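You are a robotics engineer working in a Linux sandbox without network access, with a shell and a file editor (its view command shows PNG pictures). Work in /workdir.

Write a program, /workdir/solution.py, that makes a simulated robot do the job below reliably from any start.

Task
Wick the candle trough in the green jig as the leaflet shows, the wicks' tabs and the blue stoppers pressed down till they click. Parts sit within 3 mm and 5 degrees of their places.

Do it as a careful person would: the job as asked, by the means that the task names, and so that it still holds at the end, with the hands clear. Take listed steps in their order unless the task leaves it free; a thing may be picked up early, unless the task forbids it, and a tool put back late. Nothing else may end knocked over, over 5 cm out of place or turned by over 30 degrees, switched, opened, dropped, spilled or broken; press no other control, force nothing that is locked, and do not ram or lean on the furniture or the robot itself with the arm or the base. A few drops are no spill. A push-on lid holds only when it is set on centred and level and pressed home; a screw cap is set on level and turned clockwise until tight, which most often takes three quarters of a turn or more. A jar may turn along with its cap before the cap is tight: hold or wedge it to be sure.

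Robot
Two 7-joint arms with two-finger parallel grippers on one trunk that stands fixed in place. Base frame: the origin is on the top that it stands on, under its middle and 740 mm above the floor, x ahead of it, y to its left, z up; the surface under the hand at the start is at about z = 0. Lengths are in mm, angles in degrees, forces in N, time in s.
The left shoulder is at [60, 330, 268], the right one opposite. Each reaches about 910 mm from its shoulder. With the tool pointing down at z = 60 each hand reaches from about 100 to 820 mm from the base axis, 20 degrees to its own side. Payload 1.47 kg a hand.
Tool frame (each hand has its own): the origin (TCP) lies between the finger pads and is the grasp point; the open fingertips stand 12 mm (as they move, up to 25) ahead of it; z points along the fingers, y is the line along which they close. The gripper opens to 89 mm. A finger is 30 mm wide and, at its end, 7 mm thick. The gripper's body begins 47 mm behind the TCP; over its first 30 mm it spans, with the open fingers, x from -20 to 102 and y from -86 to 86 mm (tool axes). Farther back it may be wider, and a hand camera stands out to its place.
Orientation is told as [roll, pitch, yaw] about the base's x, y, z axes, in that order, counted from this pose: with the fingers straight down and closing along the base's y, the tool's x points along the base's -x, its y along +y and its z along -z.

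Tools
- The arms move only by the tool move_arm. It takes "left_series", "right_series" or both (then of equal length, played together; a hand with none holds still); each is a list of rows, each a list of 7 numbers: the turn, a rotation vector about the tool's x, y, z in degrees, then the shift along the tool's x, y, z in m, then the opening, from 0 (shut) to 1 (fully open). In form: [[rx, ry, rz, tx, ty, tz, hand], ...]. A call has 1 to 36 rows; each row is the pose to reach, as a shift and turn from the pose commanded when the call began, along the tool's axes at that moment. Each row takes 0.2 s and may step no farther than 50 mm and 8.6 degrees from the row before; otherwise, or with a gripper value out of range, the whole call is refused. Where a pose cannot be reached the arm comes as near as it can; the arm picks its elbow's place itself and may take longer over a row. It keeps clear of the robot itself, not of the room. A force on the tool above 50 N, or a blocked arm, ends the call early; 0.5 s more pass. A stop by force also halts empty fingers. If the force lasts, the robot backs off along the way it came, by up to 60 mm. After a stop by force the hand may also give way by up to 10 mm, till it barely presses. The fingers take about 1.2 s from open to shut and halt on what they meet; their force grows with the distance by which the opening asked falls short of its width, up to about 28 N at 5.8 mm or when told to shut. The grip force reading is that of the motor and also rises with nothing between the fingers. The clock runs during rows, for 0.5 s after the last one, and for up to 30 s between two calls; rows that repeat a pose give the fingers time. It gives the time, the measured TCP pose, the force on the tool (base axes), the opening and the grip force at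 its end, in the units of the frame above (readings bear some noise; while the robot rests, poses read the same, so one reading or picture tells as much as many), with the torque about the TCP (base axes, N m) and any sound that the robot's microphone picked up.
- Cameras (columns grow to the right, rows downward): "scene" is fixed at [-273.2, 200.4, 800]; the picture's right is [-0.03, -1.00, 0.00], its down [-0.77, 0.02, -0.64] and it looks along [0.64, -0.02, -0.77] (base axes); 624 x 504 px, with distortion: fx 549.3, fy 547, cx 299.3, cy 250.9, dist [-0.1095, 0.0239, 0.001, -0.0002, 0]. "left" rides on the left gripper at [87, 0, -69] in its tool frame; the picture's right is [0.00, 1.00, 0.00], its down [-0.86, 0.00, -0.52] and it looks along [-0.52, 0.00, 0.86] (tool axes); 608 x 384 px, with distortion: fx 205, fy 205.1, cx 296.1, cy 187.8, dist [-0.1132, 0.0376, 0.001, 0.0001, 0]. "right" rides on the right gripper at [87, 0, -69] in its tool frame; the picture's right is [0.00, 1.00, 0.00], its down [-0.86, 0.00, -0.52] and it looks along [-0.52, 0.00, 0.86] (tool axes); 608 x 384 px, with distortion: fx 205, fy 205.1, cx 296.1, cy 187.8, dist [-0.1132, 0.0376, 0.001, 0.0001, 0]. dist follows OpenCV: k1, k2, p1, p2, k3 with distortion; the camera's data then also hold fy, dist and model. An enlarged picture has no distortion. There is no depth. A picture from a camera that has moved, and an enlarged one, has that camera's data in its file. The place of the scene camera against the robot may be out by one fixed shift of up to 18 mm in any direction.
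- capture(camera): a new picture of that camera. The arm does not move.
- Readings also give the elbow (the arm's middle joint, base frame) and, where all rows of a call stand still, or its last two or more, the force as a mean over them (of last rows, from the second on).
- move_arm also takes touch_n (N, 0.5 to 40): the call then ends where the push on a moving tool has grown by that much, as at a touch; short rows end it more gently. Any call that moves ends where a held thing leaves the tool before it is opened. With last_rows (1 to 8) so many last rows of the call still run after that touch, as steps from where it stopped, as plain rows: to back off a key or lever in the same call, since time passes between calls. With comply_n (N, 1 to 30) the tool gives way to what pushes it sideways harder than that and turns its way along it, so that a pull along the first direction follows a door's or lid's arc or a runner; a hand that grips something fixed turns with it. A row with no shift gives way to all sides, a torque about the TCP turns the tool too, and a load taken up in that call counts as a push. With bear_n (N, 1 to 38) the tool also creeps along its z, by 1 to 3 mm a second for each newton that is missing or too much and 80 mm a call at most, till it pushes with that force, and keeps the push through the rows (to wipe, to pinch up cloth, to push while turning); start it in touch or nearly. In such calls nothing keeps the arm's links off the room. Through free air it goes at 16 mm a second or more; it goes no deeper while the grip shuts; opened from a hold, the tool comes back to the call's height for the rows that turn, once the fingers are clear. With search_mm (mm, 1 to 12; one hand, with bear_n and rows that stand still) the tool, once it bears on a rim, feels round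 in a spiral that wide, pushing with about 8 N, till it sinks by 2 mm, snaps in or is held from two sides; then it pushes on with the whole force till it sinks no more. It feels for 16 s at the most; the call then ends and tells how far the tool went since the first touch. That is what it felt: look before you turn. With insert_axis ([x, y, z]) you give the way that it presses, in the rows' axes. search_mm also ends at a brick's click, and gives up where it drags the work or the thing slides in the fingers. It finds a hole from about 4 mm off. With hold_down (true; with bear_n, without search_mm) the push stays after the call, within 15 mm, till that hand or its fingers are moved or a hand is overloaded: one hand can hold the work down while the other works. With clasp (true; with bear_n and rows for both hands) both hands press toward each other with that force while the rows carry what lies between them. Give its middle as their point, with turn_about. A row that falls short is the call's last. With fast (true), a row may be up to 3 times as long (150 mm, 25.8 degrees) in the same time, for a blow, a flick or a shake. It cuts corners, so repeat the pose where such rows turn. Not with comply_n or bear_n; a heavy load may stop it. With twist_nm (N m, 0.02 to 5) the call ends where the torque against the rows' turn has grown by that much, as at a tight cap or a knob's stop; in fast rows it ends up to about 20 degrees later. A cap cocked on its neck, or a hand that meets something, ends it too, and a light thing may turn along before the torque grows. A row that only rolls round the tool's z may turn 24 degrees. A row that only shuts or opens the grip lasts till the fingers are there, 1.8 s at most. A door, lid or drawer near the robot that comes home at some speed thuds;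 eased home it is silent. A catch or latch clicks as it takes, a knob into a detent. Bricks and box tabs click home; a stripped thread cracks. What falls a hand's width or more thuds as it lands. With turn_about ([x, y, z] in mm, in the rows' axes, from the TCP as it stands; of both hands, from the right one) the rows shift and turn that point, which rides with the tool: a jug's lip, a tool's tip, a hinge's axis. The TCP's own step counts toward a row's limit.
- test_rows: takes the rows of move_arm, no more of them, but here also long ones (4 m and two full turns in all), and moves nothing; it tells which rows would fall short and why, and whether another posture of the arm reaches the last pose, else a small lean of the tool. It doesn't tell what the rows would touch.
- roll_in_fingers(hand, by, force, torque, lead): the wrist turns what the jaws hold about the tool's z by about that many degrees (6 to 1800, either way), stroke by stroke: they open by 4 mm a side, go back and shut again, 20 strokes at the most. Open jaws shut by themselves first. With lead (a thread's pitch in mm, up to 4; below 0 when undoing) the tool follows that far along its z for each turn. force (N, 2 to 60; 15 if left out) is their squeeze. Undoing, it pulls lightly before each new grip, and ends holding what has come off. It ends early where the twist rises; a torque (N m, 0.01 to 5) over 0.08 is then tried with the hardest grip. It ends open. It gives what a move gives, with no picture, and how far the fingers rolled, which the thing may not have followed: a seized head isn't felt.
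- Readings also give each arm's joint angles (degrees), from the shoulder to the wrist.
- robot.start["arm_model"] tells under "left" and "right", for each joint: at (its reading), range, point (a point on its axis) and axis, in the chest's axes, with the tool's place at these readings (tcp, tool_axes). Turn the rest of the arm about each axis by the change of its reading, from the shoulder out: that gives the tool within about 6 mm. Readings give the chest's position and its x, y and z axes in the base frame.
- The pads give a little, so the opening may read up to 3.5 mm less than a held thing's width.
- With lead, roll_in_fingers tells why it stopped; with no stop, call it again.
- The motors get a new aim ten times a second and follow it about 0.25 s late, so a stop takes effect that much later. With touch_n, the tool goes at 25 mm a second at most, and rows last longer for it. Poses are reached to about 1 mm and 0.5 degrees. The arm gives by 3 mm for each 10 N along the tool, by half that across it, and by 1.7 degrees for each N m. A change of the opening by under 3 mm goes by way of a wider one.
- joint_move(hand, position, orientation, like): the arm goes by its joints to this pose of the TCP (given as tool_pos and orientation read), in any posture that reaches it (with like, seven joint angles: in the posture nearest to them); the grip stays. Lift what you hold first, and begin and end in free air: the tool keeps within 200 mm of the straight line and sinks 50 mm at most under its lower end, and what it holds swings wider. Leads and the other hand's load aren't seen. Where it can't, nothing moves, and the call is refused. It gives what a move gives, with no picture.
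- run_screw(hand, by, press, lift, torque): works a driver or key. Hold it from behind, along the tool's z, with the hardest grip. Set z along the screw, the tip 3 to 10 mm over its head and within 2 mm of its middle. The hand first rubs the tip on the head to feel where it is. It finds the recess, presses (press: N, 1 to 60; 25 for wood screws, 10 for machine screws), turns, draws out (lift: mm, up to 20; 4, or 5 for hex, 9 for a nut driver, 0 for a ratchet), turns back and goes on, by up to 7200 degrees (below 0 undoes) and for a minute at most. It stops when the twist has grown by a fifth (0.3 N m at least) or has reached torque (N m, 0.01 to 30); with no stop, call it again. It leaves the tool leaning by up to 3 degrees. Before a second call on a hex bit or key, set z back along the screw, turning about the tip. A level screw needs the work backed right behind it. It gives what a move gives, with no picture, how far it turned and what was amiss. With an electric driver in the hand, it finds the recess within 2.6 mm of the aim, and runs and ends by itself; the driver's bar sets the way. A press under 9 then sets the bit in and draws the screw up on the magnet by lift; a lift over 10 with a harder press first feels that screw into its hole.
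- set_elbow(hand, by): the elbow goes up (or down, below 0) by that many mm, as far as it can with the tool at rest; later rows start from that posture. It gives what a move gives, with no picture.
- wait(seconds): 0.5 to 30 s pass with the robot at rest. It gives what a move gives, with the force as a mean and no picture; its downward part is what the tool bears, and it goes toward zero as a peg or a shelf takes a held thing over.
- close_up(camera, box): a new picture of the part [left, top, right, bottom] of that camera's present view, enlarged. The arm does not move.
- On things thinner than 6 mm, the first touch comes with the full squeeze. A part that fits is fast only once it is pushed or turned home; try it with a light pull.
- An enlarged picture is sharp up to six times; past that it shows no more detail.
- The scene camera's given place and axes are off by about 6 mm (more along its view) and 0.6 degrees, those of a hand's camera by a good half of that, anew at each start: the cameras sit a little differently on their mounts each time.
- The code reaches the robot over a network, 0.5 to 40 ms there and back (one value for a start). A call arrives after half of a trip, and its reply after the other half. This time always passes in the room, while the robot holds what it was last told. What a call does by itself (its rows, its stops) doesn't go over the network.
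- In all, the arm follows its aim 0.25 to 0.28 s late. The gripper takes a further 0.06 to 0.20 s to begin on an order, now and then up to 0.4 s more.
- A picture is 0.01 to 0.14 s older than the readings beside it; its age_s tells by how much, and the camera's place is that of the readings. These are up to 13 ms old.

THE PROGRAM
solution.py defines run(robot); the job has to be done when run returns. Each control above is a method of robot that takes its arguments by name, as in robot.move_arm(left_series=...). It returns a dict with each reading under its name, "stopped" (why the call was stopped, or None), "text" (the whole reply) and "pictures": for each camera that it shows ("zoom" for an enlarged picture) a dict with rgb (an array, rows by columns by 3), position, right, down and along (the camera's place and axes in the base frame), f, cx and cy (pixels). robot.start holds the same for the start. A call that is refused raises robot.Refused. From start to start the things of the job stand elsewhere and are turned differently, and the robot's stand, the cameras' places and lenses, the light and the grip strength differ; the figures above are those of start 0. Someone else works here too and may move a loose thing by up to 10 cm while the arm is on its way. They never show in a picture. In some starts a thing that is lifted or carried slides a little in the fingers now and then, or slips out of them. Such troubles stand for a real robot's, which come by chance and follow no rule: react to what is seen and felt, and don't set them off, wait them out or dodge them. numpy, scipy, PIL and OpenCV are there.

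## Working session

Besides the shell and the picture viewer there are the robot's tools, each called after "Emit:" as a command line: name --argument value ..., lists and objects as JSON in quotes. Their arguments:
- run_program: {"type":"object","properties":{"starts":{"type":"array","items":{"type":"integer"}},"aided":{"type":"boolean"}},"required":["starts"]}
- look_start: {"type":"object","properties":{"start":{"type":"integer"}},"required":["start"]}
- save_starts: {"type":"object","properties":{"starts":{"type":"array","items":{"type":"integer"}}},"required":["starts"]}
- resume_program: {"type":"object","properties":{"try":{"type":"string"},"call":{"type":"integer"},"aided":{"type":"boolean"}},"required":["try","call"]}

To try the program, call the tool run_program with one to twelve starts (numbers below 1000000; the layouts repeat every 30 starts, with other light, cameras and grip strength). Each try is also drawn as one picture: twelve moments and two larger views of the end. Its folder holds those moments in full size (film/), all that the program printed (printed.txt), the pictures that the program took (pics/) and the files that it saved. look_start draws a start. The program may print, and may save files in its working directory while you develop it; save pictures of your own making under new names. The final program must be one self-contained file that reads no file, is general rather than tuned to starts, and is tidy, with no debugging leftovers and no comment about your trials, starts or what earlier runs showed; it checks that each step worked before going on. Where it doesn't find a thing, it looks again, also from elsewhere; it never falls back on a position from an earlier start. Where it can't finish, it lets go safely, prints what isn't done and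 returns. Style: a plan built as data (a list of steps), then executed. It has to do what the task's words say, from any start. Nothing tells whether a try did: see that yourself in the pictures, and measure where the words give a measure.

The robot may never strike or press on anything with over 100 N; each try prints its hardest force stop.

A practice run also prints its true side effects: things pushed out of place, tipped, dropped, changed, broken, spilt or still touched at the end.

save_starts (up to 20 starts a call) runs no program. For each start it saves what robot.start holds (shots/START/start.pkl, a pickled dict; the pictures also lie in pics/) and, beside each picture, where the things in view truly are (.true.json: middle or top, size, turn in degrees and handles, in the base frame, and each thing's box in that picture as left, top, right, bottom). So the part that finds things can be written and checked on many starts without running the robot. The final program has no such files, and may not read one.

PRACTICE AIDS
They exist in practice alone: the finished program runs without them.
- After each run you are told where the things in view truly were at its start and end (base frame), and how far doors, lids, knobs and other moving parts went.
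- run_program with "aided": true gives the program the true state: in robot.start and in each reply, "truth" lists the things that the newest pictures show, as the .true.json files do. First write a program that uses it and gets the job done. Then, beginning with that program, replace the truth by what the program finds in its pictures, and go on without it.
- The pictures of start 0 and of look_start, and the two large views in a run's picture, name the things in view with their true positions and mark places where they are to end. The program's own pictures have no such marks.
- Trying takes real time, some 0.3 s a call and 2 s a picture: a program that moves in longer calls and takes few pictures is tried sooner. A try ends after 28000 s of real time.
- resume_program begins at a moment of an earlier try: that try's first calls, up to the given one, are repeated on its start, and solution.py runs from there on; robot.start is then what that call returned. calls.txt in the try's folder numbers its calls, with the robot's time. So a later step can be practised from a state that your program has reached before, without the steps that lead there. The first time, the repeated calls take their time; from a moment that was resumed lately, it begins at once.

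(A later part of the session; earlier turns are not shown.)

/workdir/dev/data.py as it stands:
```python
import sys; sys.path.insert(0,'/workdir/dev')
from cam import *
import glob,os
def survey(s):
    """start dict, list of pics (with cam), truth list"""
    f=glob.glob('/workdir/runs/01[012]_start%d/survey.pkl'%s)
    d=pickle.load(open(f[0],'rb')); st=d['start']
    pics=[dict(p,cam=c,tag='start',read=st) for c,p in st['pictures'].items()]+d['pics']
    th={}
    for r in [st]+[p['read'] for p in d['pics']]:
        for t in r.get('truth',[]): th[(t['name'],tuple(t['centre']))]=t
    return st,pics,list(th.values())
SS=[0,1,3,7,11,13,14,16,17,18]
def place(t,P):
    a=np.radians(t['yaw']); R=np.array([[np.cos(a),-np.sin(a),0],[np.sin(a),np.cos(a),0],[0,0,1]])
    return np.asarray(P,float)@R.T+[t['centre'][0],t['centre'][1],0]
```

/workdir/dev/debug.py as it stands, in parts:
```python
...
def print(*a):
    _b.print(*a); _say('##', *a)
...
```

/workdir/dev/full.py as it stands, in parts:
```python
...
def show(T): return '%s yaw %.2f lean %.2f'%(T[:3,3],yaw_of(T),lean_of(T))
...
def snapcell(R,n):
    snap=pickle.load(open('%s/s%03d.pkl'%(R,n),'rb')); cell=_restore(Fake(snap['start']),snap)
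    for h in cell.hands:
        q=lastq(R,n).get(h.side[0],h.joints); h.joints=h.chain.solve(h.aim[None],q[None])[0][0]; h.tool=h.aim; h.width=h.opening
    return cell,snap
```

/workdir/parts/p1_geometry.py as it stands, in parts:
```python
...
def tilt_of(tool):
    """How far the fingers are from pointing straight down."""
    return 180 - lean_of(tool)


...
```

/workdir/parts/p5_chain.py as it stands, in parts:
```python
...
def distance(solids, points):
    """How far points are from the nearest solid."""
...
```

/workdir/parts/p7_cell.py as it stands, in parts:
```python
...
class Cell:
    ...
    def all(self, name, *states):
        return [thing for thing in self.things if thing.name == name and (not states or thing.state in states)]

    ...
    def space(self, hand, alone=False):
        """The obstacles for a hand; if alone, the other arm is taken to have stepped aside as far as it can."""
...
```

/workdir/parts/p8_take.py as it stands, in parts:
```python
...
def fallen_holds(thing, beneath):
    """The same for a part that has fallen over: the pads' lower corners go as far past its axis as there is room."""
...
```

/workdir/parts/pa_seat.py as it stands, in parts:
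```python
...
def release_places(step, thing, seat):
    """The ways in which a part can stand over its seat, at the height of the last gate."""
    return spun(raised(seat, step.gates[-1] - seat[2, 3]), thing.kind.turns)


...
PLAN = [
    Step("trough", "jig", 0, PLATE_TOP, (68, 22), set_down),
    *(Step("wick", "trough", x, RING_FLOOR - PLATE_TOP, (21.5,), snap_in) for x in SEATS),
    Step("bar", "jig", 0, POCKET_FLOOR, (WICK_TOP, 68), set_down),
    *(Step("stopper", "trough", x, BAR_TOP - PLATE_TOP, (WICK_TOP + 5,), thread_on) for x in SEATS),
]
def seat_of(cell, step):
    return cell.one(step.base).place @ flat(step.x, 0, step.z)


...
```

View /workdir/v/a.png

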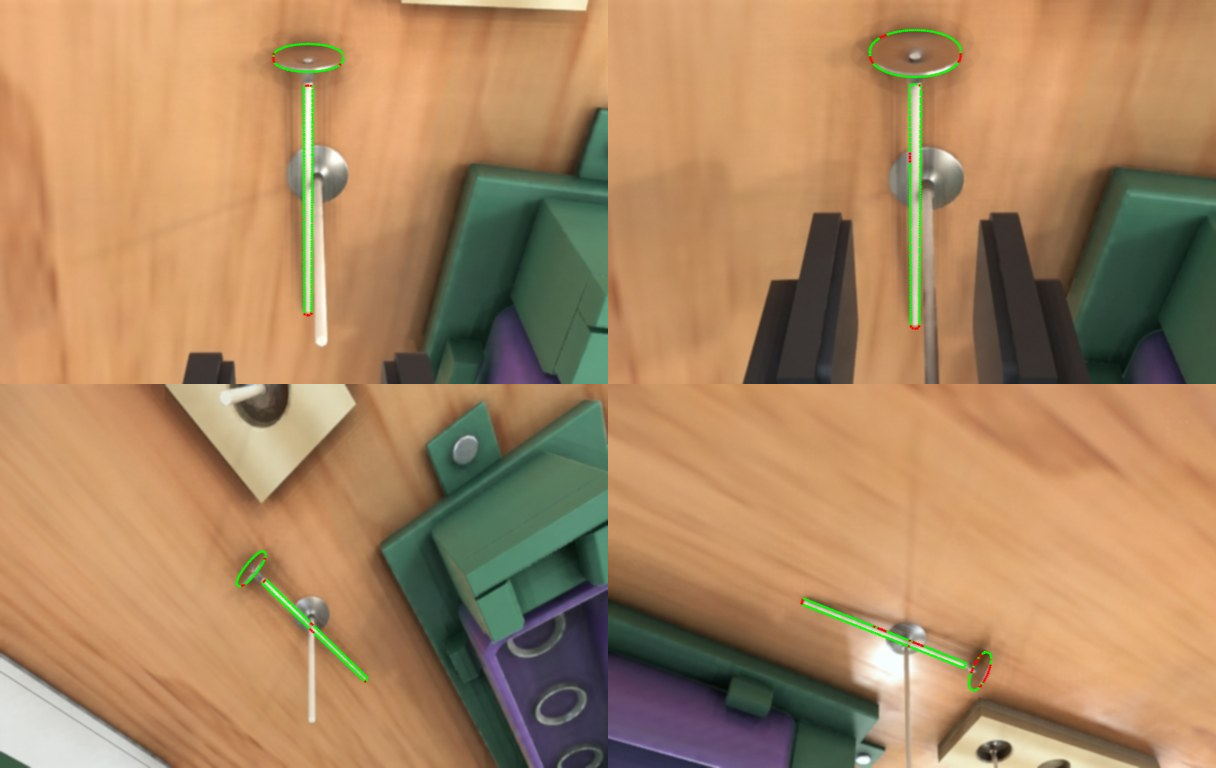

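View /workdir/runs/030_start17/film.png

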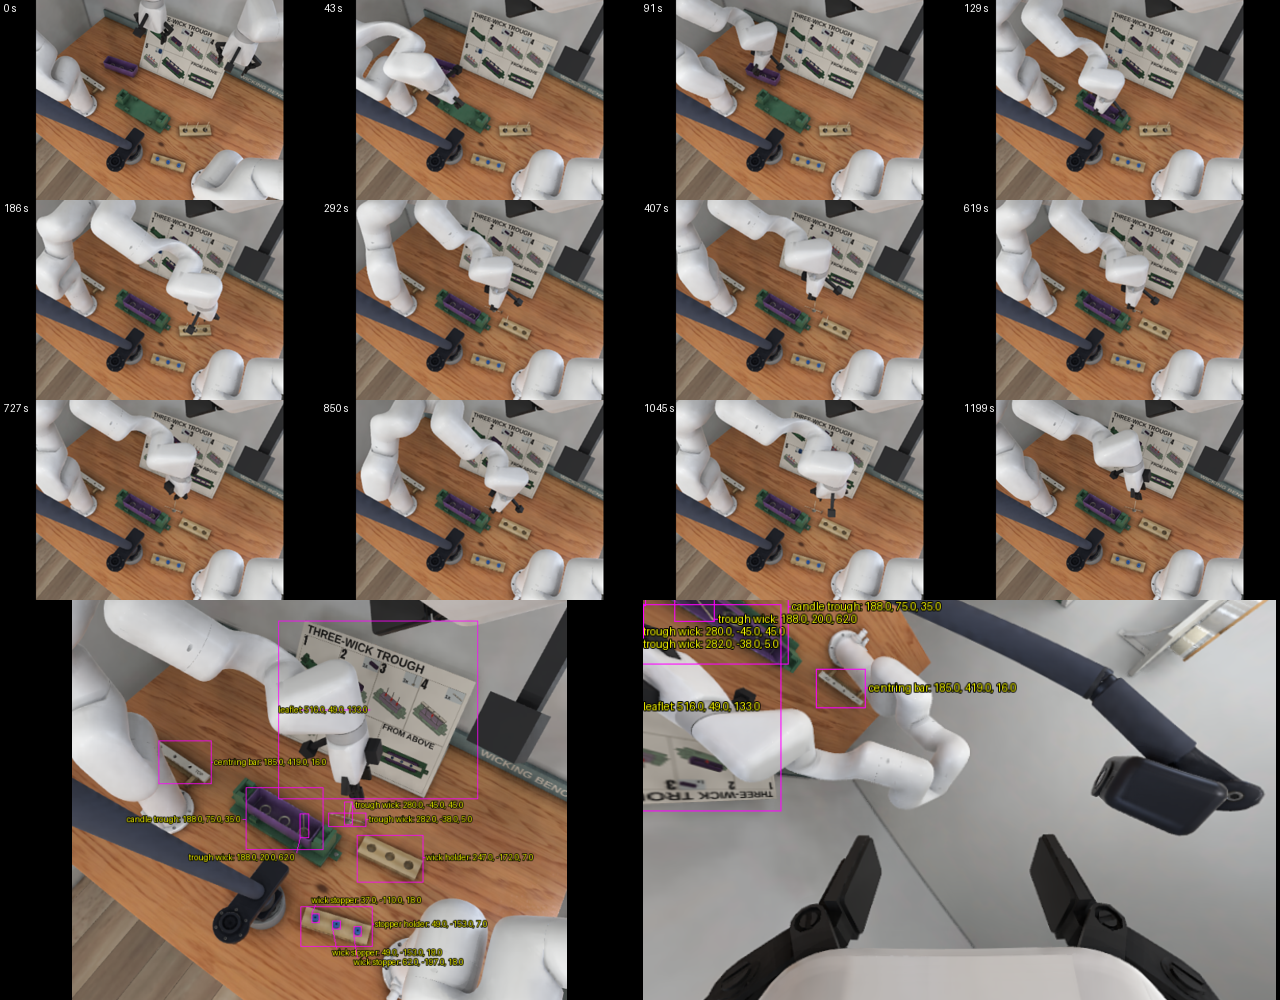

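```bash
cd /workdir && cat > /tmp/a.py <<'E'
exec(open('/workdir/dev/full.py').read())
for R,n in (('runs/030_start15',423),):
    cell,snap=snapcell(R,n); thing=cell.all('stopper','fallen')[0]; print(show(thing.place),thing.place[:3,2])
    step=PLAN[snap['step']]; places=release_places(step,thing,seat_of(cell,step))
    for c,hold in fallen_holds(thing,cell.space(cell.active).small):
        t=tilt_of(np.array([thing.place,places[0]])@hold); print('%.0f'%c,t,(thing.place@hold)[:3,3])
    sp=cell.space(cell.active).small
    print([float(distance([s],thing.place[None,:3,3])[0]) for s in sp])
E
python /tmp/a.py; awk '$1>=471 && $1<=490' runs/030_start6/log.txt | sed 's/ \+/ /g' | cut -c1-150;  awk '$1>=235 && $1<=270' runs/030_start12/log.txt | grep -v joint| sed 's/ \+/ /g' | cut -c1-150;  awk '$1>=380 && $1<=394' runs/030_start18/log.txt | grep -v joint| sed 's/ \+/ /g' | cut -c1-150; awk '$1>=420 && $1<=430' runs/030_start9/log.txt | grep -v joint| sed 's/ \+/ /g' | cut -c1-150
```

```text
[213.24 168.56   8.38] yaw -152.71 lean 91.04 [ 0.89  0.46 -0.02]
[8.382423716979872, 11.889348932511055, 32.59074688366968, 199.83962700811327, 91.2093868085335, 37.16935987064984, 178.6613348509877, 158.05784270937633, 48.14905601950309, 236.9860427175898, 32.7025859699068, 67.57462434026021, 159.54520886426704, 156.3233706346223, 168.70453599696566, 106.43202649203687, 118.76371124904242, 65.33420744505885, 76.14735943732042, 14.09437066936632, 171.58090175184893, 173.99969158186985, 27.230109960269328, 30.766104229414882]
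 471 ## STEP wick fallen ('left', np.float64(8.0), np.float64(-0.0), np.float64(-6.0), np.float64(5.0)) lean 0
 474 256 move_ l t377 [415.1, 382.5, 152.2] [ 0 -12 0] F [0.8, 0.2, -0.5] w 24.2 n1 
 475 257 joint l t378 [438.7, 354.3, 158.0] [ -8 -26 -2] F [0.0, -0.1, -0.9] w 24.2 q [-33 -27 29 160 54 29 127] dq 1 
 476 258 joint l t380 [443.0, 360.1, 160.2] [ -7 -38 -1] F [0.2, 0.3, 0.3] w 24.2 q [-32 -28 33 163 87 21 100] dq 1 
 477 259 joint l t381 [418.3, 381.7, 145.4] [ 0 -45 1] F [-0.1, 0.1, -0.4] w 24.2 q [-33 -30 37 166 121 13 72] dq 1 
 480 fit040 wick q0.99 [0.02 0.82 0. ] y0.9 l95.0 d [0.02 0.82 0. ] 
 482 263 move_ l t385 [418.1, 382.2, 65.7] [ 0 -45 1] F [0.0, -0.8, 0.2] w 24.2 n7 
 483 fit041 wick q0.65 [ 0.71 -0.44 0. ] y0.9 l95.0 d [ 0.71 -0.44 0. ] 
 485 266 move_ l t390 [418.7, 381.3, 29.4] [ 0 -45 1] F [0.2, -0.4, -0.9] w 24.2 n11 touch 5 
 488 fit042 wick q0.29 [ 1.12 -0.22 0. ] y0.7 l95.0 d [ 1.12 -0.22 0. ] 
 488 ## the wick is not where it was; trying again
 488 269 move_ l t392 [418.6, 381.3, 29.3] [ 0 -45 1] F [1.2, -0.6, 0.1] w 44.2 n1 
 490 270 move_ l t395 [418.9, 381.5, 170.3] [ 0 -45 1] F [-0.3, -0.3, -0.3] w 44.2 n10 
 236 fit016 pockets q1.00 [ 211.27 -107.01 -0. ] y15.4 l0.0 d [-0. -0.07 0. ] 
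 236 fit017 wick q0.76 [ 208.77 -107.92 6. ] y-164.6 l0.0 d [-2.5 -0.91 0. ] 
 238 123 move_ l t179 [211.7, -107.3, 97.2] [ 0 0 -165] F [0.4, -0.2, 0.3] w 23.6 n6 touch 5 
 241 fit018 pockets q0.99 [ 210.95 -107.41 -0. ] y15.4 l0.0 d [-0.32 -0.4 0. ] 
 241 fit019 wick q0.43 [ 208.57 -107.56 6. ] y-164.6 l0.0 d [-2.39 -0.15 -0. ] 
 241 ## the wick is not where it was; trying again
 242 126 move_ l t182 [211.6, -107.1, 97.0] [ 0 0 -165] F [-0.4, -0.2, -0.1] w 44.2 n1 
 244 127 move_ l t184 [211.5, -107.3, 170.0] [ 0 0 -165] F [-0.3, -0.3, 0.6] w 44.2 n7 
 262 ## look_round h140 [ 211.27 -107.01 0. ] 110 4
 265 fit020 wick holder q0.76 [ 211.66 -107.43 0. ] y14.8 l0.0 d [-0.34 0.57 0. ] 
 266 fit021 pockets q1.00 [ 211.34 -107.18 0. ] y15.3 l0.0 d [-0.32 0.25 0. ] 
 267 fit022 wick q0.71 [ 211.29 -106.77 6. ] y-164.7 l0.0 d [-0.05 0.42 0. ] 
 267 ## STEP wick loose ('left', np.float64(-3.0), np.float64(0.0), np.float64(-10.0), np.float64(12.0)) lean 0
 270 141 move_ l t205 [207.8, -124.9, 181.8] [ 0 -12 80] F [0.2, -0.4, 0.1] w 24.2 n1 
 383 fit027 wick q0.99 [ 1.27 -0.14 0. ] y-172.5 l101.8 d [ 1.27 -0.14 0. ] 
 384 198 move_ l t298 [264.4, -134.2, 68.6] [ 0 -45 -172] F [-0.1, 1.4, -0.6] w 24.0 n7 
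 387 fit028 wick q0.88 [2.07 0.31 0. ] y-172.5 l101.8 d [2.07 0.31 0. ] 
 390 201 move_ l t303 [266.3, -134.0, 32.9] [ 0 -45 -172] F [-0.2, -0.5, -0.7] w 24.0 n11 touch 5 
 392 fit029 wick q0.79 [-5.1 -0.51 0. ] y-172.6 l101.8 d [-5.1 -0.51 0. ] 
 392 ## the wick is not where it was; trying again
 393 204 move_ l t306 [266.4, -134.0, 33.0] [ 0 -45 -172] F [-0.7, -0.8, 0.0] w 43.7 n1 
 424 ## look_round h217 [298.66 339.96 10. ] 65.0 4
 427 fit023 wick q0.78 [ -2.58 -0.35 -43.75] y0.0 l2.4 d [-2.58 -0.35 1.25] 
 428 fit024 wick q0.73 [ 1.03 0.67 -46.06] y-0.0 l2.3 d [ 1.03 0.67 -1.06] 
 428 ## stray wick True fallen [331.73 270.31 11.61] lean 89 truth [300.0, 340.0, 45.0]
```

```bash
cd /workdir && for s in 13 18 16 6; do echo == $s; grep -B3 'left the fingers' runs/030_start$s/log.txt | grep -v -E 'fit|^--' | sed 's/ \+/ /g' | cut -c1-130; done; echo; for s in 13 16 18; do echo == $s;  grep -A48 'STEP stopper fallen.*lean 0' runs/030_start$s/log.txt | grep -v joint | sed 's/ \+/ /g; s/move_ . t[0-9]* //' | cut -c1-120 | sed -n '6,26p'; done
```

```text
== 13
 285 155 move_ r t228 [518.4, -329.4, 95.7] [ 0 0 97] F [0.2, -0.2, 0.3] w 2.5 n1 
 286 156 move_ r t230 [518.5, -329.7, 194.9] [ 0 0 97] F [0.0, 0.4, 0.2] w 0.0 n8 STOP stopped in row 8 (right hand): the held 
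 286 ## the wick left the fingers; trying again
 423 243 move_ r t353 [460.3, -339.5, 30.6] [ 0 45 -175] F [0.1, 0.5, -0.1] w 2.5 n1 
 425 244 move_ r t356 [460.3, -338.9, 129.1] [ 0 45 -175] F [0.9, 0.2, -0.6] w 0.0 n8 STOP stopped in row 8 (right hand): the held
 425 ## the wick left the fingers; trying again
== 18
 317 163 move_ l t246 [278.5, -131.9, 29.2] [ 0 45 10] F [0.0, 0.0, -0.7] w 2.6 n1 
 319 164 move_ l t248 [278.7, -132.3, 127.3] [ 0 45 9] F [0.8, -0.6, 0.5] w 0.3 n8 STOP stopped in row 8 (left hand): the held t 
 319 ## the wick left the fingers; trying again
 413 217 move_ l t324 [213.7, -96.4, 99.7] [ 0 -15 156] F [0.5, -0.2, 0.0] w 2.2 n1 
 415 218 move_ l t326 [214.5, -96.4, 199.7] [ 0 -15 156] F [-0.1, 0.2, 0.2] w 2.2 n8 
 418 219 joint l t328 [221.7, 48.6, 237.3] [ -1 -14 153] F [0.4, 0.3, 0.7] w 0.1 q [ 54 -18 2 132 7 79 27] dq 2 heard: thud
 418 ## the wick left the fingers; trying again
== 16
 178 86 move_ l t125 [63.1, -150.9, 96.5] [ 0 0 -143] F [-0.8, 0.0, 0.2] w 2.4 n1 
 180 87 move_ l t127 [65.0, -150.3, 193.6] [ 0 0 -143] F [-0.5, -0.6, -0.4] w 0.0 n8 STOP stopped in row 7 (left hand): the held t
 180 ## the wick left the fingers; trying again
== 6
 260 140 move_ l t201 [214.3, 41.7, 96.3] [ 0 0 -114] F [-0.9, 0.6, -0.6] w 2.6 n1 
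 262 141 move_ l t203 [214.4, 41.3, 190.1] [ 0 0 -114] F [-0.8, -0.6, 0.0] w 0.1 n8 STOP stopped in row 7 (left hand): the held t 
 262 ## the wick left the fingers; trying again

== 13
 776 459 [450.7, -464.0, 44.4] [ 0 45 -141] F [-0.1, -0.5, -0.4] w 33.9 n8 touch 5 
 779 fit077 stopper q0.66 [0.05 0.15 0. ] y-141.3 l88.5 d [0.05 0.15 0. ] 
 780 462 [450.6, -463.8, 44.4] [ 0 45 -141] F [0.3, 0.2, -0.1] w 14.2 n1 
 782 463 [451.2, -462.7, 144.3] [ 0 45 -141] F [-0.4, -0.1, -1.2] w 14.2 n8 
 789 fit078 stopper q0.73 [-11.87 0.48 -1.76] y179.9 l0.2 d [-1. 0.47 -0.06] 
 790 fit079 stopper q0.78 [-11.08 0.45 -1.89] y179.9 l2.6 d [-0.2 0.44 -0.18] 
 790 ## slid? stopper [-0.2 0.44 -0.18] q0.78
 790 fit080 tip q0.69 [ 331.53 -209.88 107. ] y104.8 l0.0 d [ 0.82 -3.2 0. ] 
 792 469 [337.8, -229.9, 127.1] [ 0 -46 105] F [0.1, 0.2, 0.2] w 14.2 n6 touch 8 
 793 470 [336.4, -229.5, 126.3] [ 0 -46 105] F [1.0, 0.8, 0.0] w 14.2 n1 
 794 471 [336.6, -230.3, 127.2] [ 0 -46 105] F [-0.4, -0.8, 0.7] w 14.2 n1 
 794 472 [336.7, -230.4, 126.2] [ 0 -46 105] F [-0.7, -0.6, -0.4] w 14.2 n1 
 795 473 [336.7, -230.4, 126.2] [ 0 -46 105] F [-0.4, 0.0, -0.6] w 14.2 n1 
 795 474 [336.5, -229.3, 124.6] [ 0 -46 105] F [0.0, 0.3, 1.5] w 14.2 n1 
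 796 475 [335.6, -229.8, 123.6] [ 0 -46 105] F [-0.2, -0.3, -0.1] w 14.2 n1 
 797 476 [335.6, -229.8, 123.6] [ 0 -46 105] F [0.1, -0.1, -0.6] w 24.1 n1 
 798 477 [335.2, -230.3, 142.6] [ 0 -46 105] F [-0.6, 0.5, -0.1] w 24.1 n5 
 799 478 [335.2, -230.2, 142.5] [ 0 -46 105] F [-0.5, 0.0, 0.0] w 8.4 n1 
 807 483 [329.9, -207.3, 111.5] [ 0 0 165] F [-0.7, 0.5, 0.2] w 8.4 n27 touch 4 
 808 484 [331.1, -207.0, 111.4] [ 0 0 165] F [-0.2, -0.8, -0.1] w 8.4 n2 
 808 485 [331.1, -206.9, 108.8] [ 0 0 165] F [-1.0, 0.2, -0.8] w 8.4 n2 
== 16
1601 644 [93.3, 160.5, 30.2] [ 0 -30 0] F [0.1, 0.0, -0.6] w 33.8 n8 touch 5 
1603 fit109 stopper q0.70 [-0.41 0.17 0. ] y-179.7 l89.6 d [-0.41 0.17 0. ] 
1604 647 [93.3, 160.7, 30.5] [ 0 -30 0] F [0.5, 0.0, 0.1] w 13.9 n1 
1606 648 [93.8, 161.5, 130.9] [ 0 -30 0] F [-0.5, 0.4, 0.0] w 13.9 n8 
1615 fit110 stopper q0.74 [ 6.78 -0.34 1.85] y0.4 l0.2 d [-0.19 -0.38 -0.01] 
1616 fit111 stopper q0.74 [ 7.21 -0.33 1. ] y0.4 l1.4 d [ 0.24 -0.38 -0.87] 
1616 ## slid? stopper [ 0.24 -0.38 -0.87] q0.74
1616 fit112 tip q0.00 [218.01 93.16 107. ] y165.3 l0.0 d [0. 0. 0.] 
1617 656 [239.3, 86.9, 121.8] [ 0 58 -15] F [-0.2, 0.1, 1.1] w 13.9 n5 touch 8 
1618 657 [239.2, 86.8, 121.8] [ 0 58 -15] F [-0.2, 0.0, -0.3] w 13.9 n1 
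1619 658 [239.2, 86.8, 121.8] [ 0 58 -15] F [0.2, 0.4, -0.6] w 13.9 n1 
1619 659 [240.0, 88.1, 121.7] [ 0 58 -15] F [-0.1, 0.1, 0.0] w 13.9 n1 
1620 660 [239.8, 87.9, 122.8] [ 0 58 -15] F [-0.9, -0.4, 0.0] w 13.9 n1 
1621 661 [240.1, 87.0, 122.6] [ 0 58 -15] F [-0.2, 0.5, 0.7] w 13.9 n1 
1621 662 [240.3, 87.1, 121.4] [ 0 58 -15] F [-0.4, 0.1, -0.3] w 13.9 n1 
1622 663 [239.1, 86.9, 121.5] [ 0 58 -15] F [-0.1, 0.1, -0.1] w 13.9 n1 
1623 664 [239.2, 86.9, 121.6] [ 0 58 -15] F [-0.4, 0.0, 0.1] w 13.9 n1 
1623 665 [239.1, 86.6, 120.3] [ 0 58 -15] F [-0.3, 0.6, 0.1] w 13.9 n1 
1624 666 [239.1, 86.7, 119.2] [ 0 58 -15] F [-0.5, 0.6, 0.0] w 13.9 n1 
1625 667 [239.3, 86.9, 119.4] [ 0 58 -15] F [-0.5, -0.1, -0.5] w 24.0 n1 
1625 668 [239.2, 87.5, 134.8] [ 0 58 -15] F [0.4, 0.5, 0.1] w 24.0 n4 
== 18
 902 516 [132.7, -23.8, 42.6] [ 0 55 -54] F [0.1, 0.3, 0.8] w 33.7 n8 touch 5 
 904 fit086 stopper q0.71 [-0.4 0.21 0. ] y-54.3 l89.5 d [-0.4 0.21 0. ] 
 906 519 [132.7, -23.8, 42.7] [ 0 55 -54] F [0.1, -0.2, -0.4] w 14.0 n1 
 908 520 [132.5, -24.1, 142.7] [ 0 55 -54] F [0.1, -0.1, 0.6] w 14.0 n8 
 917 fit087 stopper q0.77 [-12.49 -0.39 -3.1 ] y-180.0 l0.5 d [-1.82 -0.45 -0.02] 
 917 fit088 stopper q0.84 [-10.91 -0.27 -2.81] y-180.0 l3.9 d [-0.24 -0.33 0.28] 
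 917 ## slid? stopper [-0.24 -0.33 0.28] q0.84
 918 fit089 tip q0.80 [187.5 172.86 107. ] y89.9 l0.0 d [-0.58 -2.06 0. ] 
 921 527 [188.0, 150.1, 129.5] [ -1 -38 90] F [-0.5, 0.4, 0.5] w 14.0 n6 touch 8 
 922 528 [187.8, 150.4, 129.4] [ -1 -38 90] F [-0.1, 0.5, 0.2] w 14.0 n1 
 923 529 [187.8, 151.4, 128.5] [ 0 -38 90] F [-0.3, 0.7, 0.1] w 14.0 n1 
 923 530 [187.9, 151.2, 127.5] [ -1 -38 90] F [0.0, -0.7, 0.3] w 14.0 n1 
 924 531 [187.9, 151.3, 127.6] [ -1 -38 90] F [-0.1, 0.2, 0.8] w 14.0 n1 
 926 ## POP at call 532
 926 532 [186.9, 150.7, 125.9] [ -1 -38 90] F [0.7, -0.2, -0.3] w 14.0 n1 heard: pop
 927 533 [186.9, 150.7, 125.9] [ -1 -38 90] F [-0.6, -0.2, -0.2] w 23.9 n1 
 928 534 [187.3, 151.0, 146.4] [ -1 -38 90] F [0.0, 0.8, -0.4] w 23.9 n5 
 929 535 [187.2, 150.9, 146.4] [ -1 -38 90] F [-0.3, -0.2, 0.2] w 8.2 n1 
 934 539 [187.6, 172.1, 111.5] [ 0 0 120] F [0.3, 0.0, -0.3] w 8.2 n27 touch 4 
 935 540 [187.7, 172.3, 110.7] [ 0 0 120] F [0.1, -0.2, 0.1] w 8.2 n2 
 936 541 [187.9, 172.4, 109.6] [ 0 0 120] F [-0.1, 0.0, -0.1] w 8.2 n2 
```

```bash
cd /workdir && ls && wc -l parts/*.py && cat build.sh && cat parts/p1_geometry.py parts/p2_views.py
```

```text
build.sh
dev
mont.py
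parts
pics
runs
shots
solution.py
start0
v
   93 parts/p1_geometry.py
   94 parts/p2_views.py
   90 parts/p3_search.py
  162 parts/p4_fit.py
  204 parts/p5_chain.py
  166 parts/p6_hand.py
  204 parts/p7_cell.py
  159 parts/p8_take.py
  130 parts/p9_recover.py
  254 parts/pa_seat.py
 1556 total
#!/bin/bash
cd /workdir
if [ "$1" = final ]; then cat parts/p*.py > solution.py; else cat parts/p*.py dev/debug.py $1 > solution.py; fi
python -c "import ast;ast.parse(open('/workdir/solution.py').read())"; wc -l solution.py
"""Wick the candle trough: trough into the jig, three wicks, centring bar, three stoppers.

Lengths are in mm and angles in degrees. A pose is a 4 x 4 matrix in the base frame.
"""
import itertools
import re
from collections import Counter, namedtuple

import cv2
import numpy as np
from scipy.sparse.csgraph import dijkstra
from scipy.spatial.distance import cdist
from scipy.spatial.transform import Rotation

# ---------------------------------------------------------------- geometry

UP = np.array([0.0, 0.0, 1.0])
FINGERS_DOWN = np.diag([-1.0, 1.0, -1.0, 1.0])
inv = np.linalg.inv
norm = np.linalg.norm


class Trouble(Exception):
    """A step did not go as planned; it may be worth another try."""


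class Slipped(Trouble):
    """The held thing has left the fingers."""


class Hopeless(Exception):
    """The job can't be finished."""


def pose(shift=(0, 0, 0), turn=(0, 0, 0)):
    """The pose with this shift and this rotation vector."""
    matrix = np.eye(4)
    matrix[:3, :3] = Rotation.from_rotvec(turn, degrees=True).as_matrix()
    matrix[:3, 3] = shift
    return matrix


def flat(x=0.0, y=0.0, z=0.0, yaw=0.0):
    return pose((x, y, z), (0, 0, yaw))


def raised(matrix, by):
    return flat(z=by) @ matrix


def moved(matrix, points):
    return np.asarray(points, float) @ matrix[:3, :3].T + matrix[:3, 3]


def turn_of(matrix):
    return Rotation.from_matrix(matrix[..., :3, :3]).as_rotvec(degrees=True)


def yaw_of(matrix):
    return np.degrees(np.arctan2(matrix[1, 0], matrix[0, 0]))


def lean_of(matrix):
    return np.degrees(np.arccos(np.clip(matrix[..., 2, 2], -1, 1)))


def tilt_of(tool):
    """How far the fingers are from pointing straight down."""
    return 180 - lean_of(tool)


def pointing(point, axis):
    """The pose at a point whose z is along an axis and whose y is level."""
    yaw, lean = np.degrees([np.arctan2(axis[1], axis[0]), np.arccos(axis[2] / norm(axis))])
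    return flat(*point, yaw) @ pose(turn=(0, lean, 0))


def apart(a, b):
    return norm(a[:3, 3] - b[:3, 3])


def ramp(value, low, high):
    return np.clip((value - low) / (high - low), 0, 1)


def box(xs, ys, zs):
    """The corners of a box."""
    return np.array(list(itertools.product(xs, ys, zs)), float)


def ring(radius, z, x=0.0):
    angle = np.linspace(0, 2 * np.pi, 48, endpoint=False)
    return np.column_stack([x + radius * np.cos(angle), radius * np.sin(angle), np.full(48, z)])


# ---------------------------------------------------------------- pictures

FAR = 3000.0
WOOD_CHROMA = np.array([0.35, -0.36])  # log(red / green), log(blue / green) of the bench top


class Eye:
    """What has been learnt about one hand's camera: its colour cast and how it sits."""

    def __init__(self):
        self.cast, self.fix, self.calibrated = np.zeros(2, "f4"), np.eye(4), False

    def tune(self, rgb):
        """Takes the colour cast from the bench top in a picture."""
        chroma, wood = chroma_of(rgb)[rgb.max(2) > 50], WOOD_CHROMA
        for _ in range(10):
            near = norm(chroma - wood, axis=1) < 0.2
            wood = chroma[near].mean(0) if near.any() else wood
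        self.cast = (wood - WOOD_CHROMA).astype("f4")


def chroma_of(rgb):
    level = np.log(rgb.astype("f4") + 6)
    return level[..., ::2] - level[..., 1:2]


class View:
    """One picture; mount is where its camera is said to be, robot_parts are convex parts that may be in the way."""

    def __init__(self, picture, eye, mount, robot_parts=()):
        self.eye, self.mount, self.robot_parts = eye, mount, robot_parts
        self.rgb = cv2.GaussianBlur(picture["rgb"].astype("f4"), (0, 0), 0.7)
        self.size = np.array(self.rgb.shape[1::-1])
        self.focal = np.array([picture["f"], picture.get("fy", picture["f"])])
        self.middle = np.array([picture["cx"], picture["cy"]]) - 0.5
        self.dist = picture.get("dist", np.zeros(5))
        self.classify()

    def classify(self):
        """Notes how much each pixel looks like each material, from 0 to 1."""
        u, v = np.moveaxis(chroma_of(self.rgb) - self.eye.cast, 2, 0)
        warm, level = ramp(u - v, 0.25, 0.45), self.rgb[..., 1]
        wood = warm * ramp(u + 0.65 * v, -0.02, 0.04) * ramp(-v, 0.1, 0.2)
        light = level / (np.median(level[wood > 0.5]) if (wood > 0.5).mean() > 0.02 else 110.0)
        self.colours = {
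            None: np.ones_like(u),
            "wood": wood,
            "tan": ramp(u - v, 0.2, 0.28) * ramp(-u - 0.65 * v, -0.02, 0.02) * ramp(u, 0.0, 0.05)
            * ramp(light, 0.7, 1.0),
            "green": ramp(-u, 0.05, 0.25) * ramp(-v, -0.02, 0.08),
            "purple": ramp(u, 0.0, 0.12) * ramp(v, 0.05, 0.25),
            "blue": ramp(-u, 0.02, 0.2) * ramp(v, 0.1, 0.3),
            "pale": ramp(-np.hypot(u, v), -0.22, -0.1) * ramp(light, 0.8, 1.2),
            "wall": ramp(-np.hypot(u, v), -0.22, -0.1) * ramp(v - u, -0.12, -0.06),
            "dark": ramp(-light, -0.9, -0.5),
        }

    @property
    def camera(self):
        return self.mount @ self.eye.fix

    def project(self, points, camera=None):
        """Pixels and depths of points."""
        local = moved(inv(self.camera if camera is None else camera), points)
        depth = local[..., 2]
        x, y = np.moveaxis(local[..., :2], -1, 0) / np.maximum(depth, 1.0)
        k1, k2, p1, p2, k3 = self.dist
        r2 = np.minimum(x * x + y * y, 3.5)
        gain = 1 + r2 * (k1 + r2 * (k2 + r2 * k3))
        bent = np.stack([x * gain + 2 * p1 * x * y + p2 * (r2 + 2 * x * x),
                         y * gain + 2 * p2 * x * y + p1 * (r2 + 2 * y * y)], -1)
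        return np.clip(bent * self.focal + self.middle, -3e4, 3e4), depth

    def cover(self, parts):
        """For each pixel, how near the nearest of these convex parts comes that takes it up; FAR if none does."""
        nearest = np.full(self.rgb.shape[:2], FAR, "f4")
        ranges = [norm(part - self.camera[:3, 3], axis=1).min() for part in parts]
        for index in np.argsort(ranges)[::-1]:
            pixels, depth = self.project(parts[index])
            if (depth > 5).sum() > 2:
                hull = cv2.convexHull((pixels[depth > 5] * 8).round().astype("i4"))
                cv2.fillConvexPoly(nearest, hull, float(ranges[index]), shift=3)
        return nearest

    def sight(self, hiding):
        """How far each pixel sees, past the robot and these other parts."""
        return self.cover([*self.robot_parts, *hiding])


def sample(image, pixels, beyond=0.0):
    """The image's values at an array (rows, columns, 2) of pixels."""
    return cv2.remap(image, pixels.astype("f4"), None, cv2.INTER_LINEAR, borderValue=(beyond,) * 3)
```

```bash
cd /workdir && cat parts/p3_search.py parts/p4_fit.py
```

```text
# ---------------------------------------------------------------- rough search on the bench

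CELL = 4.0
GRID = np.stack(np.meshgrid(np.arange(-600, 1150, CELL), np.arange(-1000, 1000, CELL), indexing="ij"), -1)


def slab(colour, length, width, heights, gap):
    """Patches that describe a block of one colour with bare wood around it."""
    body = [(0, 0, length - 6, width - 6)]
    rim = [(0, side * (width / 2 + gap), length, 12) for side in (-1, 1)]
    ends = [(side * (length / 2 + gap), 0, 12, width) for side in (-1, 1)]
    inside = [(colour, z, 0.6 / len(heights), body) for z in heights]
    return inside + [(colour, heights[-1], -0.25, rim), (colour, heights[-1], -0.15, ends)]


# Patches are (colour, height, weight, rectangles as x, y, length, width); a negative weight asks for wood.
PATTERNS = {
    "jig": slab("green", 259, 89, (0, 12), 30),
    "trough": slab("purple", 180, 56, (0, 44), 30),
    "bar": slab("pale", 230, 22, (20,), 16),
    "holder": slab("tan", 140, 44, (14,), 16),
    "leaflet": [("pale", 12, 0.25, [(0, -88, 410, 8)]), ("pale", 130, 0.15, [(0, -5, 410, 8)]),
                ("green", 52, 0.3, [(-22, -60, 120, 16), (130, -60, 125, 16)]), ("pale", 0, -0.3, [(0, -110, 410, 12)]),
                ("pale", 0, -0.2, [(-232, -76, 28, 20), (232, -76, 28, 20)])],
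}


class Survey:
    """Several pictures laid onto the bench, to search for things by their colour and size."""

    def __init__(self, views, hiding=()):
        self.views, self.planes = views, {}
        self.open = [view.sight(hiding) == FAR for view in views]

    def votes(self, colour, z):
        """How many pictures show this colour at each cell of the plane at height z."""
        if z not in self.planes:
            points = np.dstack([GRID, np.full(GRID.shape[:2], z)])
            self.planes[z] = [np.where(depth[..., None] > 20, pixels, -9).astype("f4")
                              for pixels, depth in (view.project(points) for view in self.views)]
        return sum(sample(view.colours[colour] * free, pixels)
                   for view, free, pixels in zip(self.views, self.open, self.planes[z]))

    def evidence(self, colour, z):
        """From 1 where all pictures show the colour to -1 where all show bare wood."""
        yes, no = self.votes(colour, z), self.votes("wood", z)
        return (yes - no) / (yes + no + 0.3)

    def bench(self):
        """The pose and the half sizes of the bench top that the robot stands on."""
        wood = cv2.morphologyEx((self.votes("wood", 0) > 0.8).astype("u1"), cv2.MORPH_OPEN, np.ones((5, 5), "u1"))
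        _, labels = cv2.connectedComponents(cv2.dilate(wood, np.ones((15, 15), "u1")))
        near = labels[(norm(GRID - (250, 0), axis=2) < 450) & (wood > 0)]
        if not near.size:
            raise Trouble("the bench is not in view")
        middle, size, yaw = cv2.minAreaRect(GRID[(labels == np.bincount(near).argmax()) & (wood > 0)].astype("f4"))
        return flat(*middle, yaw=yaw), np.array(size) / 2 + CELL

    def find(self, patches, allowed, count=1, turns=180):
        """The best places of a pattern, each as (score, pose)."""
        maps = [self.evidence(colour, z).astype("f4") for colour, z, _, _ in patches]
        middle = np.argwhere(allowed).mean(0)
        side = int(2 * norm(np.argwhere(allowed) - middle, axis=1).max()) + 130
        best, best_yaw = np.full(allowed.shape, -1.0), np.zeros(allowed.shape)
        for yaw in np.arange(0, turns, 4.0):
            warp = cv2.getRotationMatrix2D(middle[::-1], -yaw, 1)
            warp[:, 2] += side / 2 - middle[::-1]
            score = np.zeros((side, side), "f4")
            for evidence, (_, _, weight, shapes) in zip(maps, patches):
                turned = cv2.warpAffine(evidence, warp, (side, side))
                for x, y, length, width in shapes:
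                    mean = cv2.blur(turned, (int(width / CELL) | 1, int(length / CELL) | 1))
                    score += weight / len(shapes) * np.roll(mean, (-round(x / CELL), -round(y / CELL)), (0, 1))
            score = cv2.warpAffine(score, warp, allowed.shape[::-1], flags=cv2.INTER_LINEAR | cv2.WARP_INVERSE_MAP)
            best_yaw[score > best] = yaw
            best = np.maximum(best, score)
        best[~allowed] = -1
        found = []
        for _ in range(count):
            cell = np.unravel_index(best.argmax(), best.shape)
            found.append((best[cell], flat(*GRID[cell], yaw=best_yaw[cell])))
            best[within(found[-1][1], (110, 35))] = -1
        return found


def within(place, half):
    """The cells of the grid that lie in a rectangle."""
    return (abs((GRID - place[:2, 3]) @ place[:2, :2]) < half).all(2)


# ---------------------------------------------------------------- fine fit of outlines

def rounded(length, width, radius, z):
    """The outline of a rectangle with round corners."""
    arc = ring(radius, z)[1::2]
    return arc + np.sign(arc) * (length / 2 - radius, width / 2 - radius, 0)


def turned_part(*profile, x=0.0):
    """The hull of a round part, from pairs of radius and height."""
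    return np.vstack([ring(radius, z, x) for radius, z in profile])


SEATS = (-55, 0, 55)  # where the rings, the wicks and the bar's holes lie along the jig
SLOTS = (-45, 0, 45)  # where the parts stand along their holders
PLATE_TOP, RING_FLOOR, POCKET_FLOOR, BAR_TOP, WICK_LENGTH = 12.0, 17.0, 58.0, 66.0, 90.0
WICK_TOP = RING_FLOOR + WICK_LENGTH
POSTS = [box((side * 92, side * 125.5), (-24, 24), (12, 68)) for side in (-1, 1)]
GUIDES = [box((a * 52, a * 72), (b * 28.5, b * 40), (12, 22)) for a in (-1, 1) for b in (-1, 1)]
EARS = [box((side * 128, side * 152), (-14, 14), (0, 9)) for side in (-1, 1)]
TAB, STEM = turned_part((9.55, 0), (9.55, 1)), turned_part((1.25, 9), (1.25, WICK_LENGTH))
STOPPER = turned_part((7.5, 0), (7.5, 12), (6.5, 13))
SPIGOT = turned_part((3.2, -5), (3.8, 0))

# A shape is a list of layers (colour, convex parts, parts that hide them), with its origin in the middle of its foot.
# The colour None stands for any edge, a leading minus for a hole in that colour.
SHAPES = {
    "jig": [("green", [box((-129.5, 129.5), (-44.5, 44.5), (0, 11.7)), *POSTS], GUIDES + EARS)],
    "trough": [("purple", [np.vstack([rounded(178, 54, 7, 0), rounded(180, 56, 8, 1.5),
                                      rounded(180, 56, 8, 44.5), rounded(178, 54, 7, 46)])], [])],
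    "bar": [("pale", [box((-115, 115), (-11, 11), (0, 8))], []), ("-pale", [ring(4.3, 7.5, x) for x in SEATS], [])],
    "wick": [(None, [TAB], [STEM]), ("bright", [STEM], [])],
    "tip": [(None, [turned_part((1.25, -9), (1.25, 0))], [turned_part((1.25, -30), (1.25, -8))]),
            ("bright", [ring(1.25, 0)], [])],
    "stopper": [("blue", [STOPPER, SPIGOT], [])],
    "wick holder": [("tan", [box((-70, 70), (-24, 24), (0, 14))], [])],
    "pockets": [("-tan", [ring(10.2, 14, x) for x in SLOTS], [])],
    "stopper holder": [("tan", [box((-70, 70), (-20, 20), (0, 14))], [])],
    "leaflet": [("pale", [np.vstack([box((-210, 210), (-96, 96), (0,)), box((-210, 210), (90,), (265,))])], [])],
}


def bodies(name, place):
    """The convex parts of a thing where it stands."""
    return [moved(place, part) for part in SHAPES[name][0][1] + SHAPES[name][0][2]]


def outline(view, place, layer, sight):
    """Points on the visible outline of a layer, in its own frame, with their outward normals in the picture."""
    colour, parts, blockers = layer
    points, ahead = [], []
    for part in parts:
        local = moved(inv(view.camera) @ place, part)
        rays = (local[:, :2] / np.maximum(local[:, 2:], 5)).astype("f4")
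        corners = part[cv2.convexHull(rays, returnPoints=False)[:, 0]]
        steps = np.roll(corners, -1, 0) - corners
        lengths = norm(steps, axis=1)
        marks = np.linspace(0, lengths.sum(), 602)[1:-1]
        edge = np.searchsorted(np.cumsum(lengths), marks)
        tangents = steps[edge] / lengths[edge, None]
        points.append(corners[edge] + (marks - np.cumsum(lengths)[edge] + lengths[edge])[:, None] * tangents)
        ahead.append(points[-1] + lengths.sum() / 601 * tangents)
    points = np.vstack(points)
    pixels, depth = view.project(moved(place, points))
    steps = view.project(moved(place, np.vstack(ahead)))[0] - pixels
    lengths = norm(steps, axis=1) + 1e-9
    normals = steps[:, ::-1] * (1, -1) / lengths[:, None]
    ranges = norm(moved(place, points) - view.camera[:3, 3], axis=1)
    free = depth > 5
    for side in (-3, 3):
        free &= sample(sight, (pixels + side * normals)[None])[0] > ranges
    if len(parts + blockers) > 1:
        own = view.cover([moved(place, part) for part in parts + blockers])
        free &= sample(own, (pixels + 3 * normals)[None])[0] > 0.8 * FAR
    run = np.cumsum(lengths * free)
    keep = np.diff(run // np.clip(run[-1] / 200, 2, 7), prepend=0) > 0
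    return points[keep], normals[keep] * (-1 if colour and colour[0] == "-" else 1)


def edge_strength(view, colour, pixels, normals):
    """How much the picture looks like a layer's edge at pixels (n, k, 2) with normals (n, 2), from 0 to 1."""
    normals = normals[:, None]
    inner, outer = (sample(view.rgb, pixels + by * normals) for by in (-0.8, 0.8))
    change = inner[..., 2] - outer[..., 2] if colour == "bright" else abs(inner - outer).mean(2)
    contrast = np.maximum(change, 0) / (inner.mean(2) + outer.mean(2) + 40)
    strength = contrast / (contrast + 0.04) * (np.minimum(inner.max(2), outer.max(2)) > 0)
    if colour in (None, "bright"):
        return strength
    inner, outer, beyond = (sample(view.colours[colour.lstrip("-")], pixels + by * normals) for by in (-2.5, 2.5, 6))
    return strength * ramp(inner - np.maximum(outer, beyond * (colour[0] != "-")), -0.05, 0.6)


def find_edges(view, place, shape, sight, reach, jointly):
    """Outline points, their normals, the pixels of the edges found within reach (mm) and the strength of those."""
    layers = [(layer[0], *outline(view, place, layer, sight)) for layer in shape]
    layers = [(colour, points, normals, view.project(moved(place, points))[0])
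              for colour, points, normals in layers if len(points)]
    if not layers:
        return np.zeros((0, 3)), np.zeros((0, 2)), np.zeros((0, 2)), np.zeros(0)
    points, normals, pixels = (np.vstack([layer[i] for layer in layers]) for i in (1, 2, 3))
    span = max(2.5, reach * view.focal[0] / np.median(view.project(moved(place, points))[1]))
    if jointly:
        steps = np.linspace(-span, span, min(61, int(span * 1.3) | 1))
        shifts = np.dstack(np.meshgrid(steps, steps)).reshape(1, -1, 2)
        total = sum(edge_strength(view, colour, at[:, None] + shifts, out).sum(0) for colour, _, out, at in layers)
        best = (total * (1 - 0.1 * norm(shifts[0], axis=1) / span)).argmax()
        return points, normals, pixels + shifts[0, best], np.full(len(points), 0.5)
    steps = np.arange(-span, span + 0.1, 0.25 if span < 12 else 0.5)
    strength = np.vstack([edge_strength(view, colour, at[:, None] + steps[:, None] * out[:, None], out)
                          for colour, _, out, at in layers])
    peak = (strength * (1 - 0.25 * abs(steps) / span)).argmax(1)
    height = strength[np.arange(len(peak)), peak]
    mass = np.maximum(strength - 0.75 * height[:, None], 0) * (abs(steps - steps[peak, None]) < 2) + 1e-9
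    offset = mass @ steps / mass.sum(1)
    return points, normals, pixels + offset[:, None] * normals, height


FLAT = (20, 20, 0, 0, 0, 10)  # how far a thing that lies flat may be from a guess: shifts, then turns
CAMERA_PLAY = (4, 4, 5, 0.5, 0.5, 0.5)
BLOOM = 0.15  # how much larger or smaller than it is a thing may look


def fit(shape, guess, views, play=FLAT, reach=12.0, hiding=(), pivot=None, calibrate=False):
    """The pose at which a shape's outline matches the views, and the share of the outline that was seen to match.

    play is about the axes of pivot. With calibrate, how the views' camera sits is fitted as well.
    """
    pivot = guess if pivot is None else pivot
    spread = np.r_[play, CAMERA_PLAY if calibrate else np.zeros(6), BLOOM]
    free = np.nonzero(spread)[0]
    sights = [view.sight(hiding) for view in views]

    def unpack(values):
        values = values * spread
        return pivot @ pose(values[:3], values[3:6]) @ inv(pivot) @ guess, pose(values[6:9], values[9:12])

    def misfit(values):
        place, fix = unpack(values)
        errors = []
        for view, (points, normals, found, _) in zip(views, edges):
            pixels, depth = view.project(moved(place, points), view.mount @ fix if calibrate else None)
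            errors.append(((pixels - found) * normals).sum(1) + values[12] * BLOOM * view.focal[0] / depth)
        return np.concatenate(errors)

    values = np.zeros(13)
    for stage, span in enumerate([reach, *(s for s in (8, 5, 3, 2) if s < reach), 1.2, 0.8, 0.6]):
        edges = [find_edges(view, unpack(values)[0], shape, sight, span, stage == 0) for view, sight in zip(views, sights)]
        strength = np.concatenate([edge[3] for edge in edges])
        if len(strength) < 12:
            return guess, 0.0
        for _ in range(4):
            errors = misfit(values)
            slopes = np.column_stack([(misfit(values + 1e-3 * np.eye(13)[i]) - errors) / 1e-3 for i in free])
            scale = max(0.7, 1.5 * np.median(abs(errors[strength >= min(0.15, strength.max())])))
            weights = ramp(strength, 0.08, 0.45) / (1 + (errors / scale) ** 2) / (3 * scale ** 2)
            values[free] -= np.linalg.solve(slopes.T @ (weights[:, None] * slopes) + np.eye(len(free)),
                                            slopes.T @ (weights * errors) + values[free])
        if calibrate:
            views[0].eye.fix = unpack(values)[1]
    return unpack(values)[0], float(np.mean((strength > 0.2) & (abs(misfit(values)) < 1.5)))
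```

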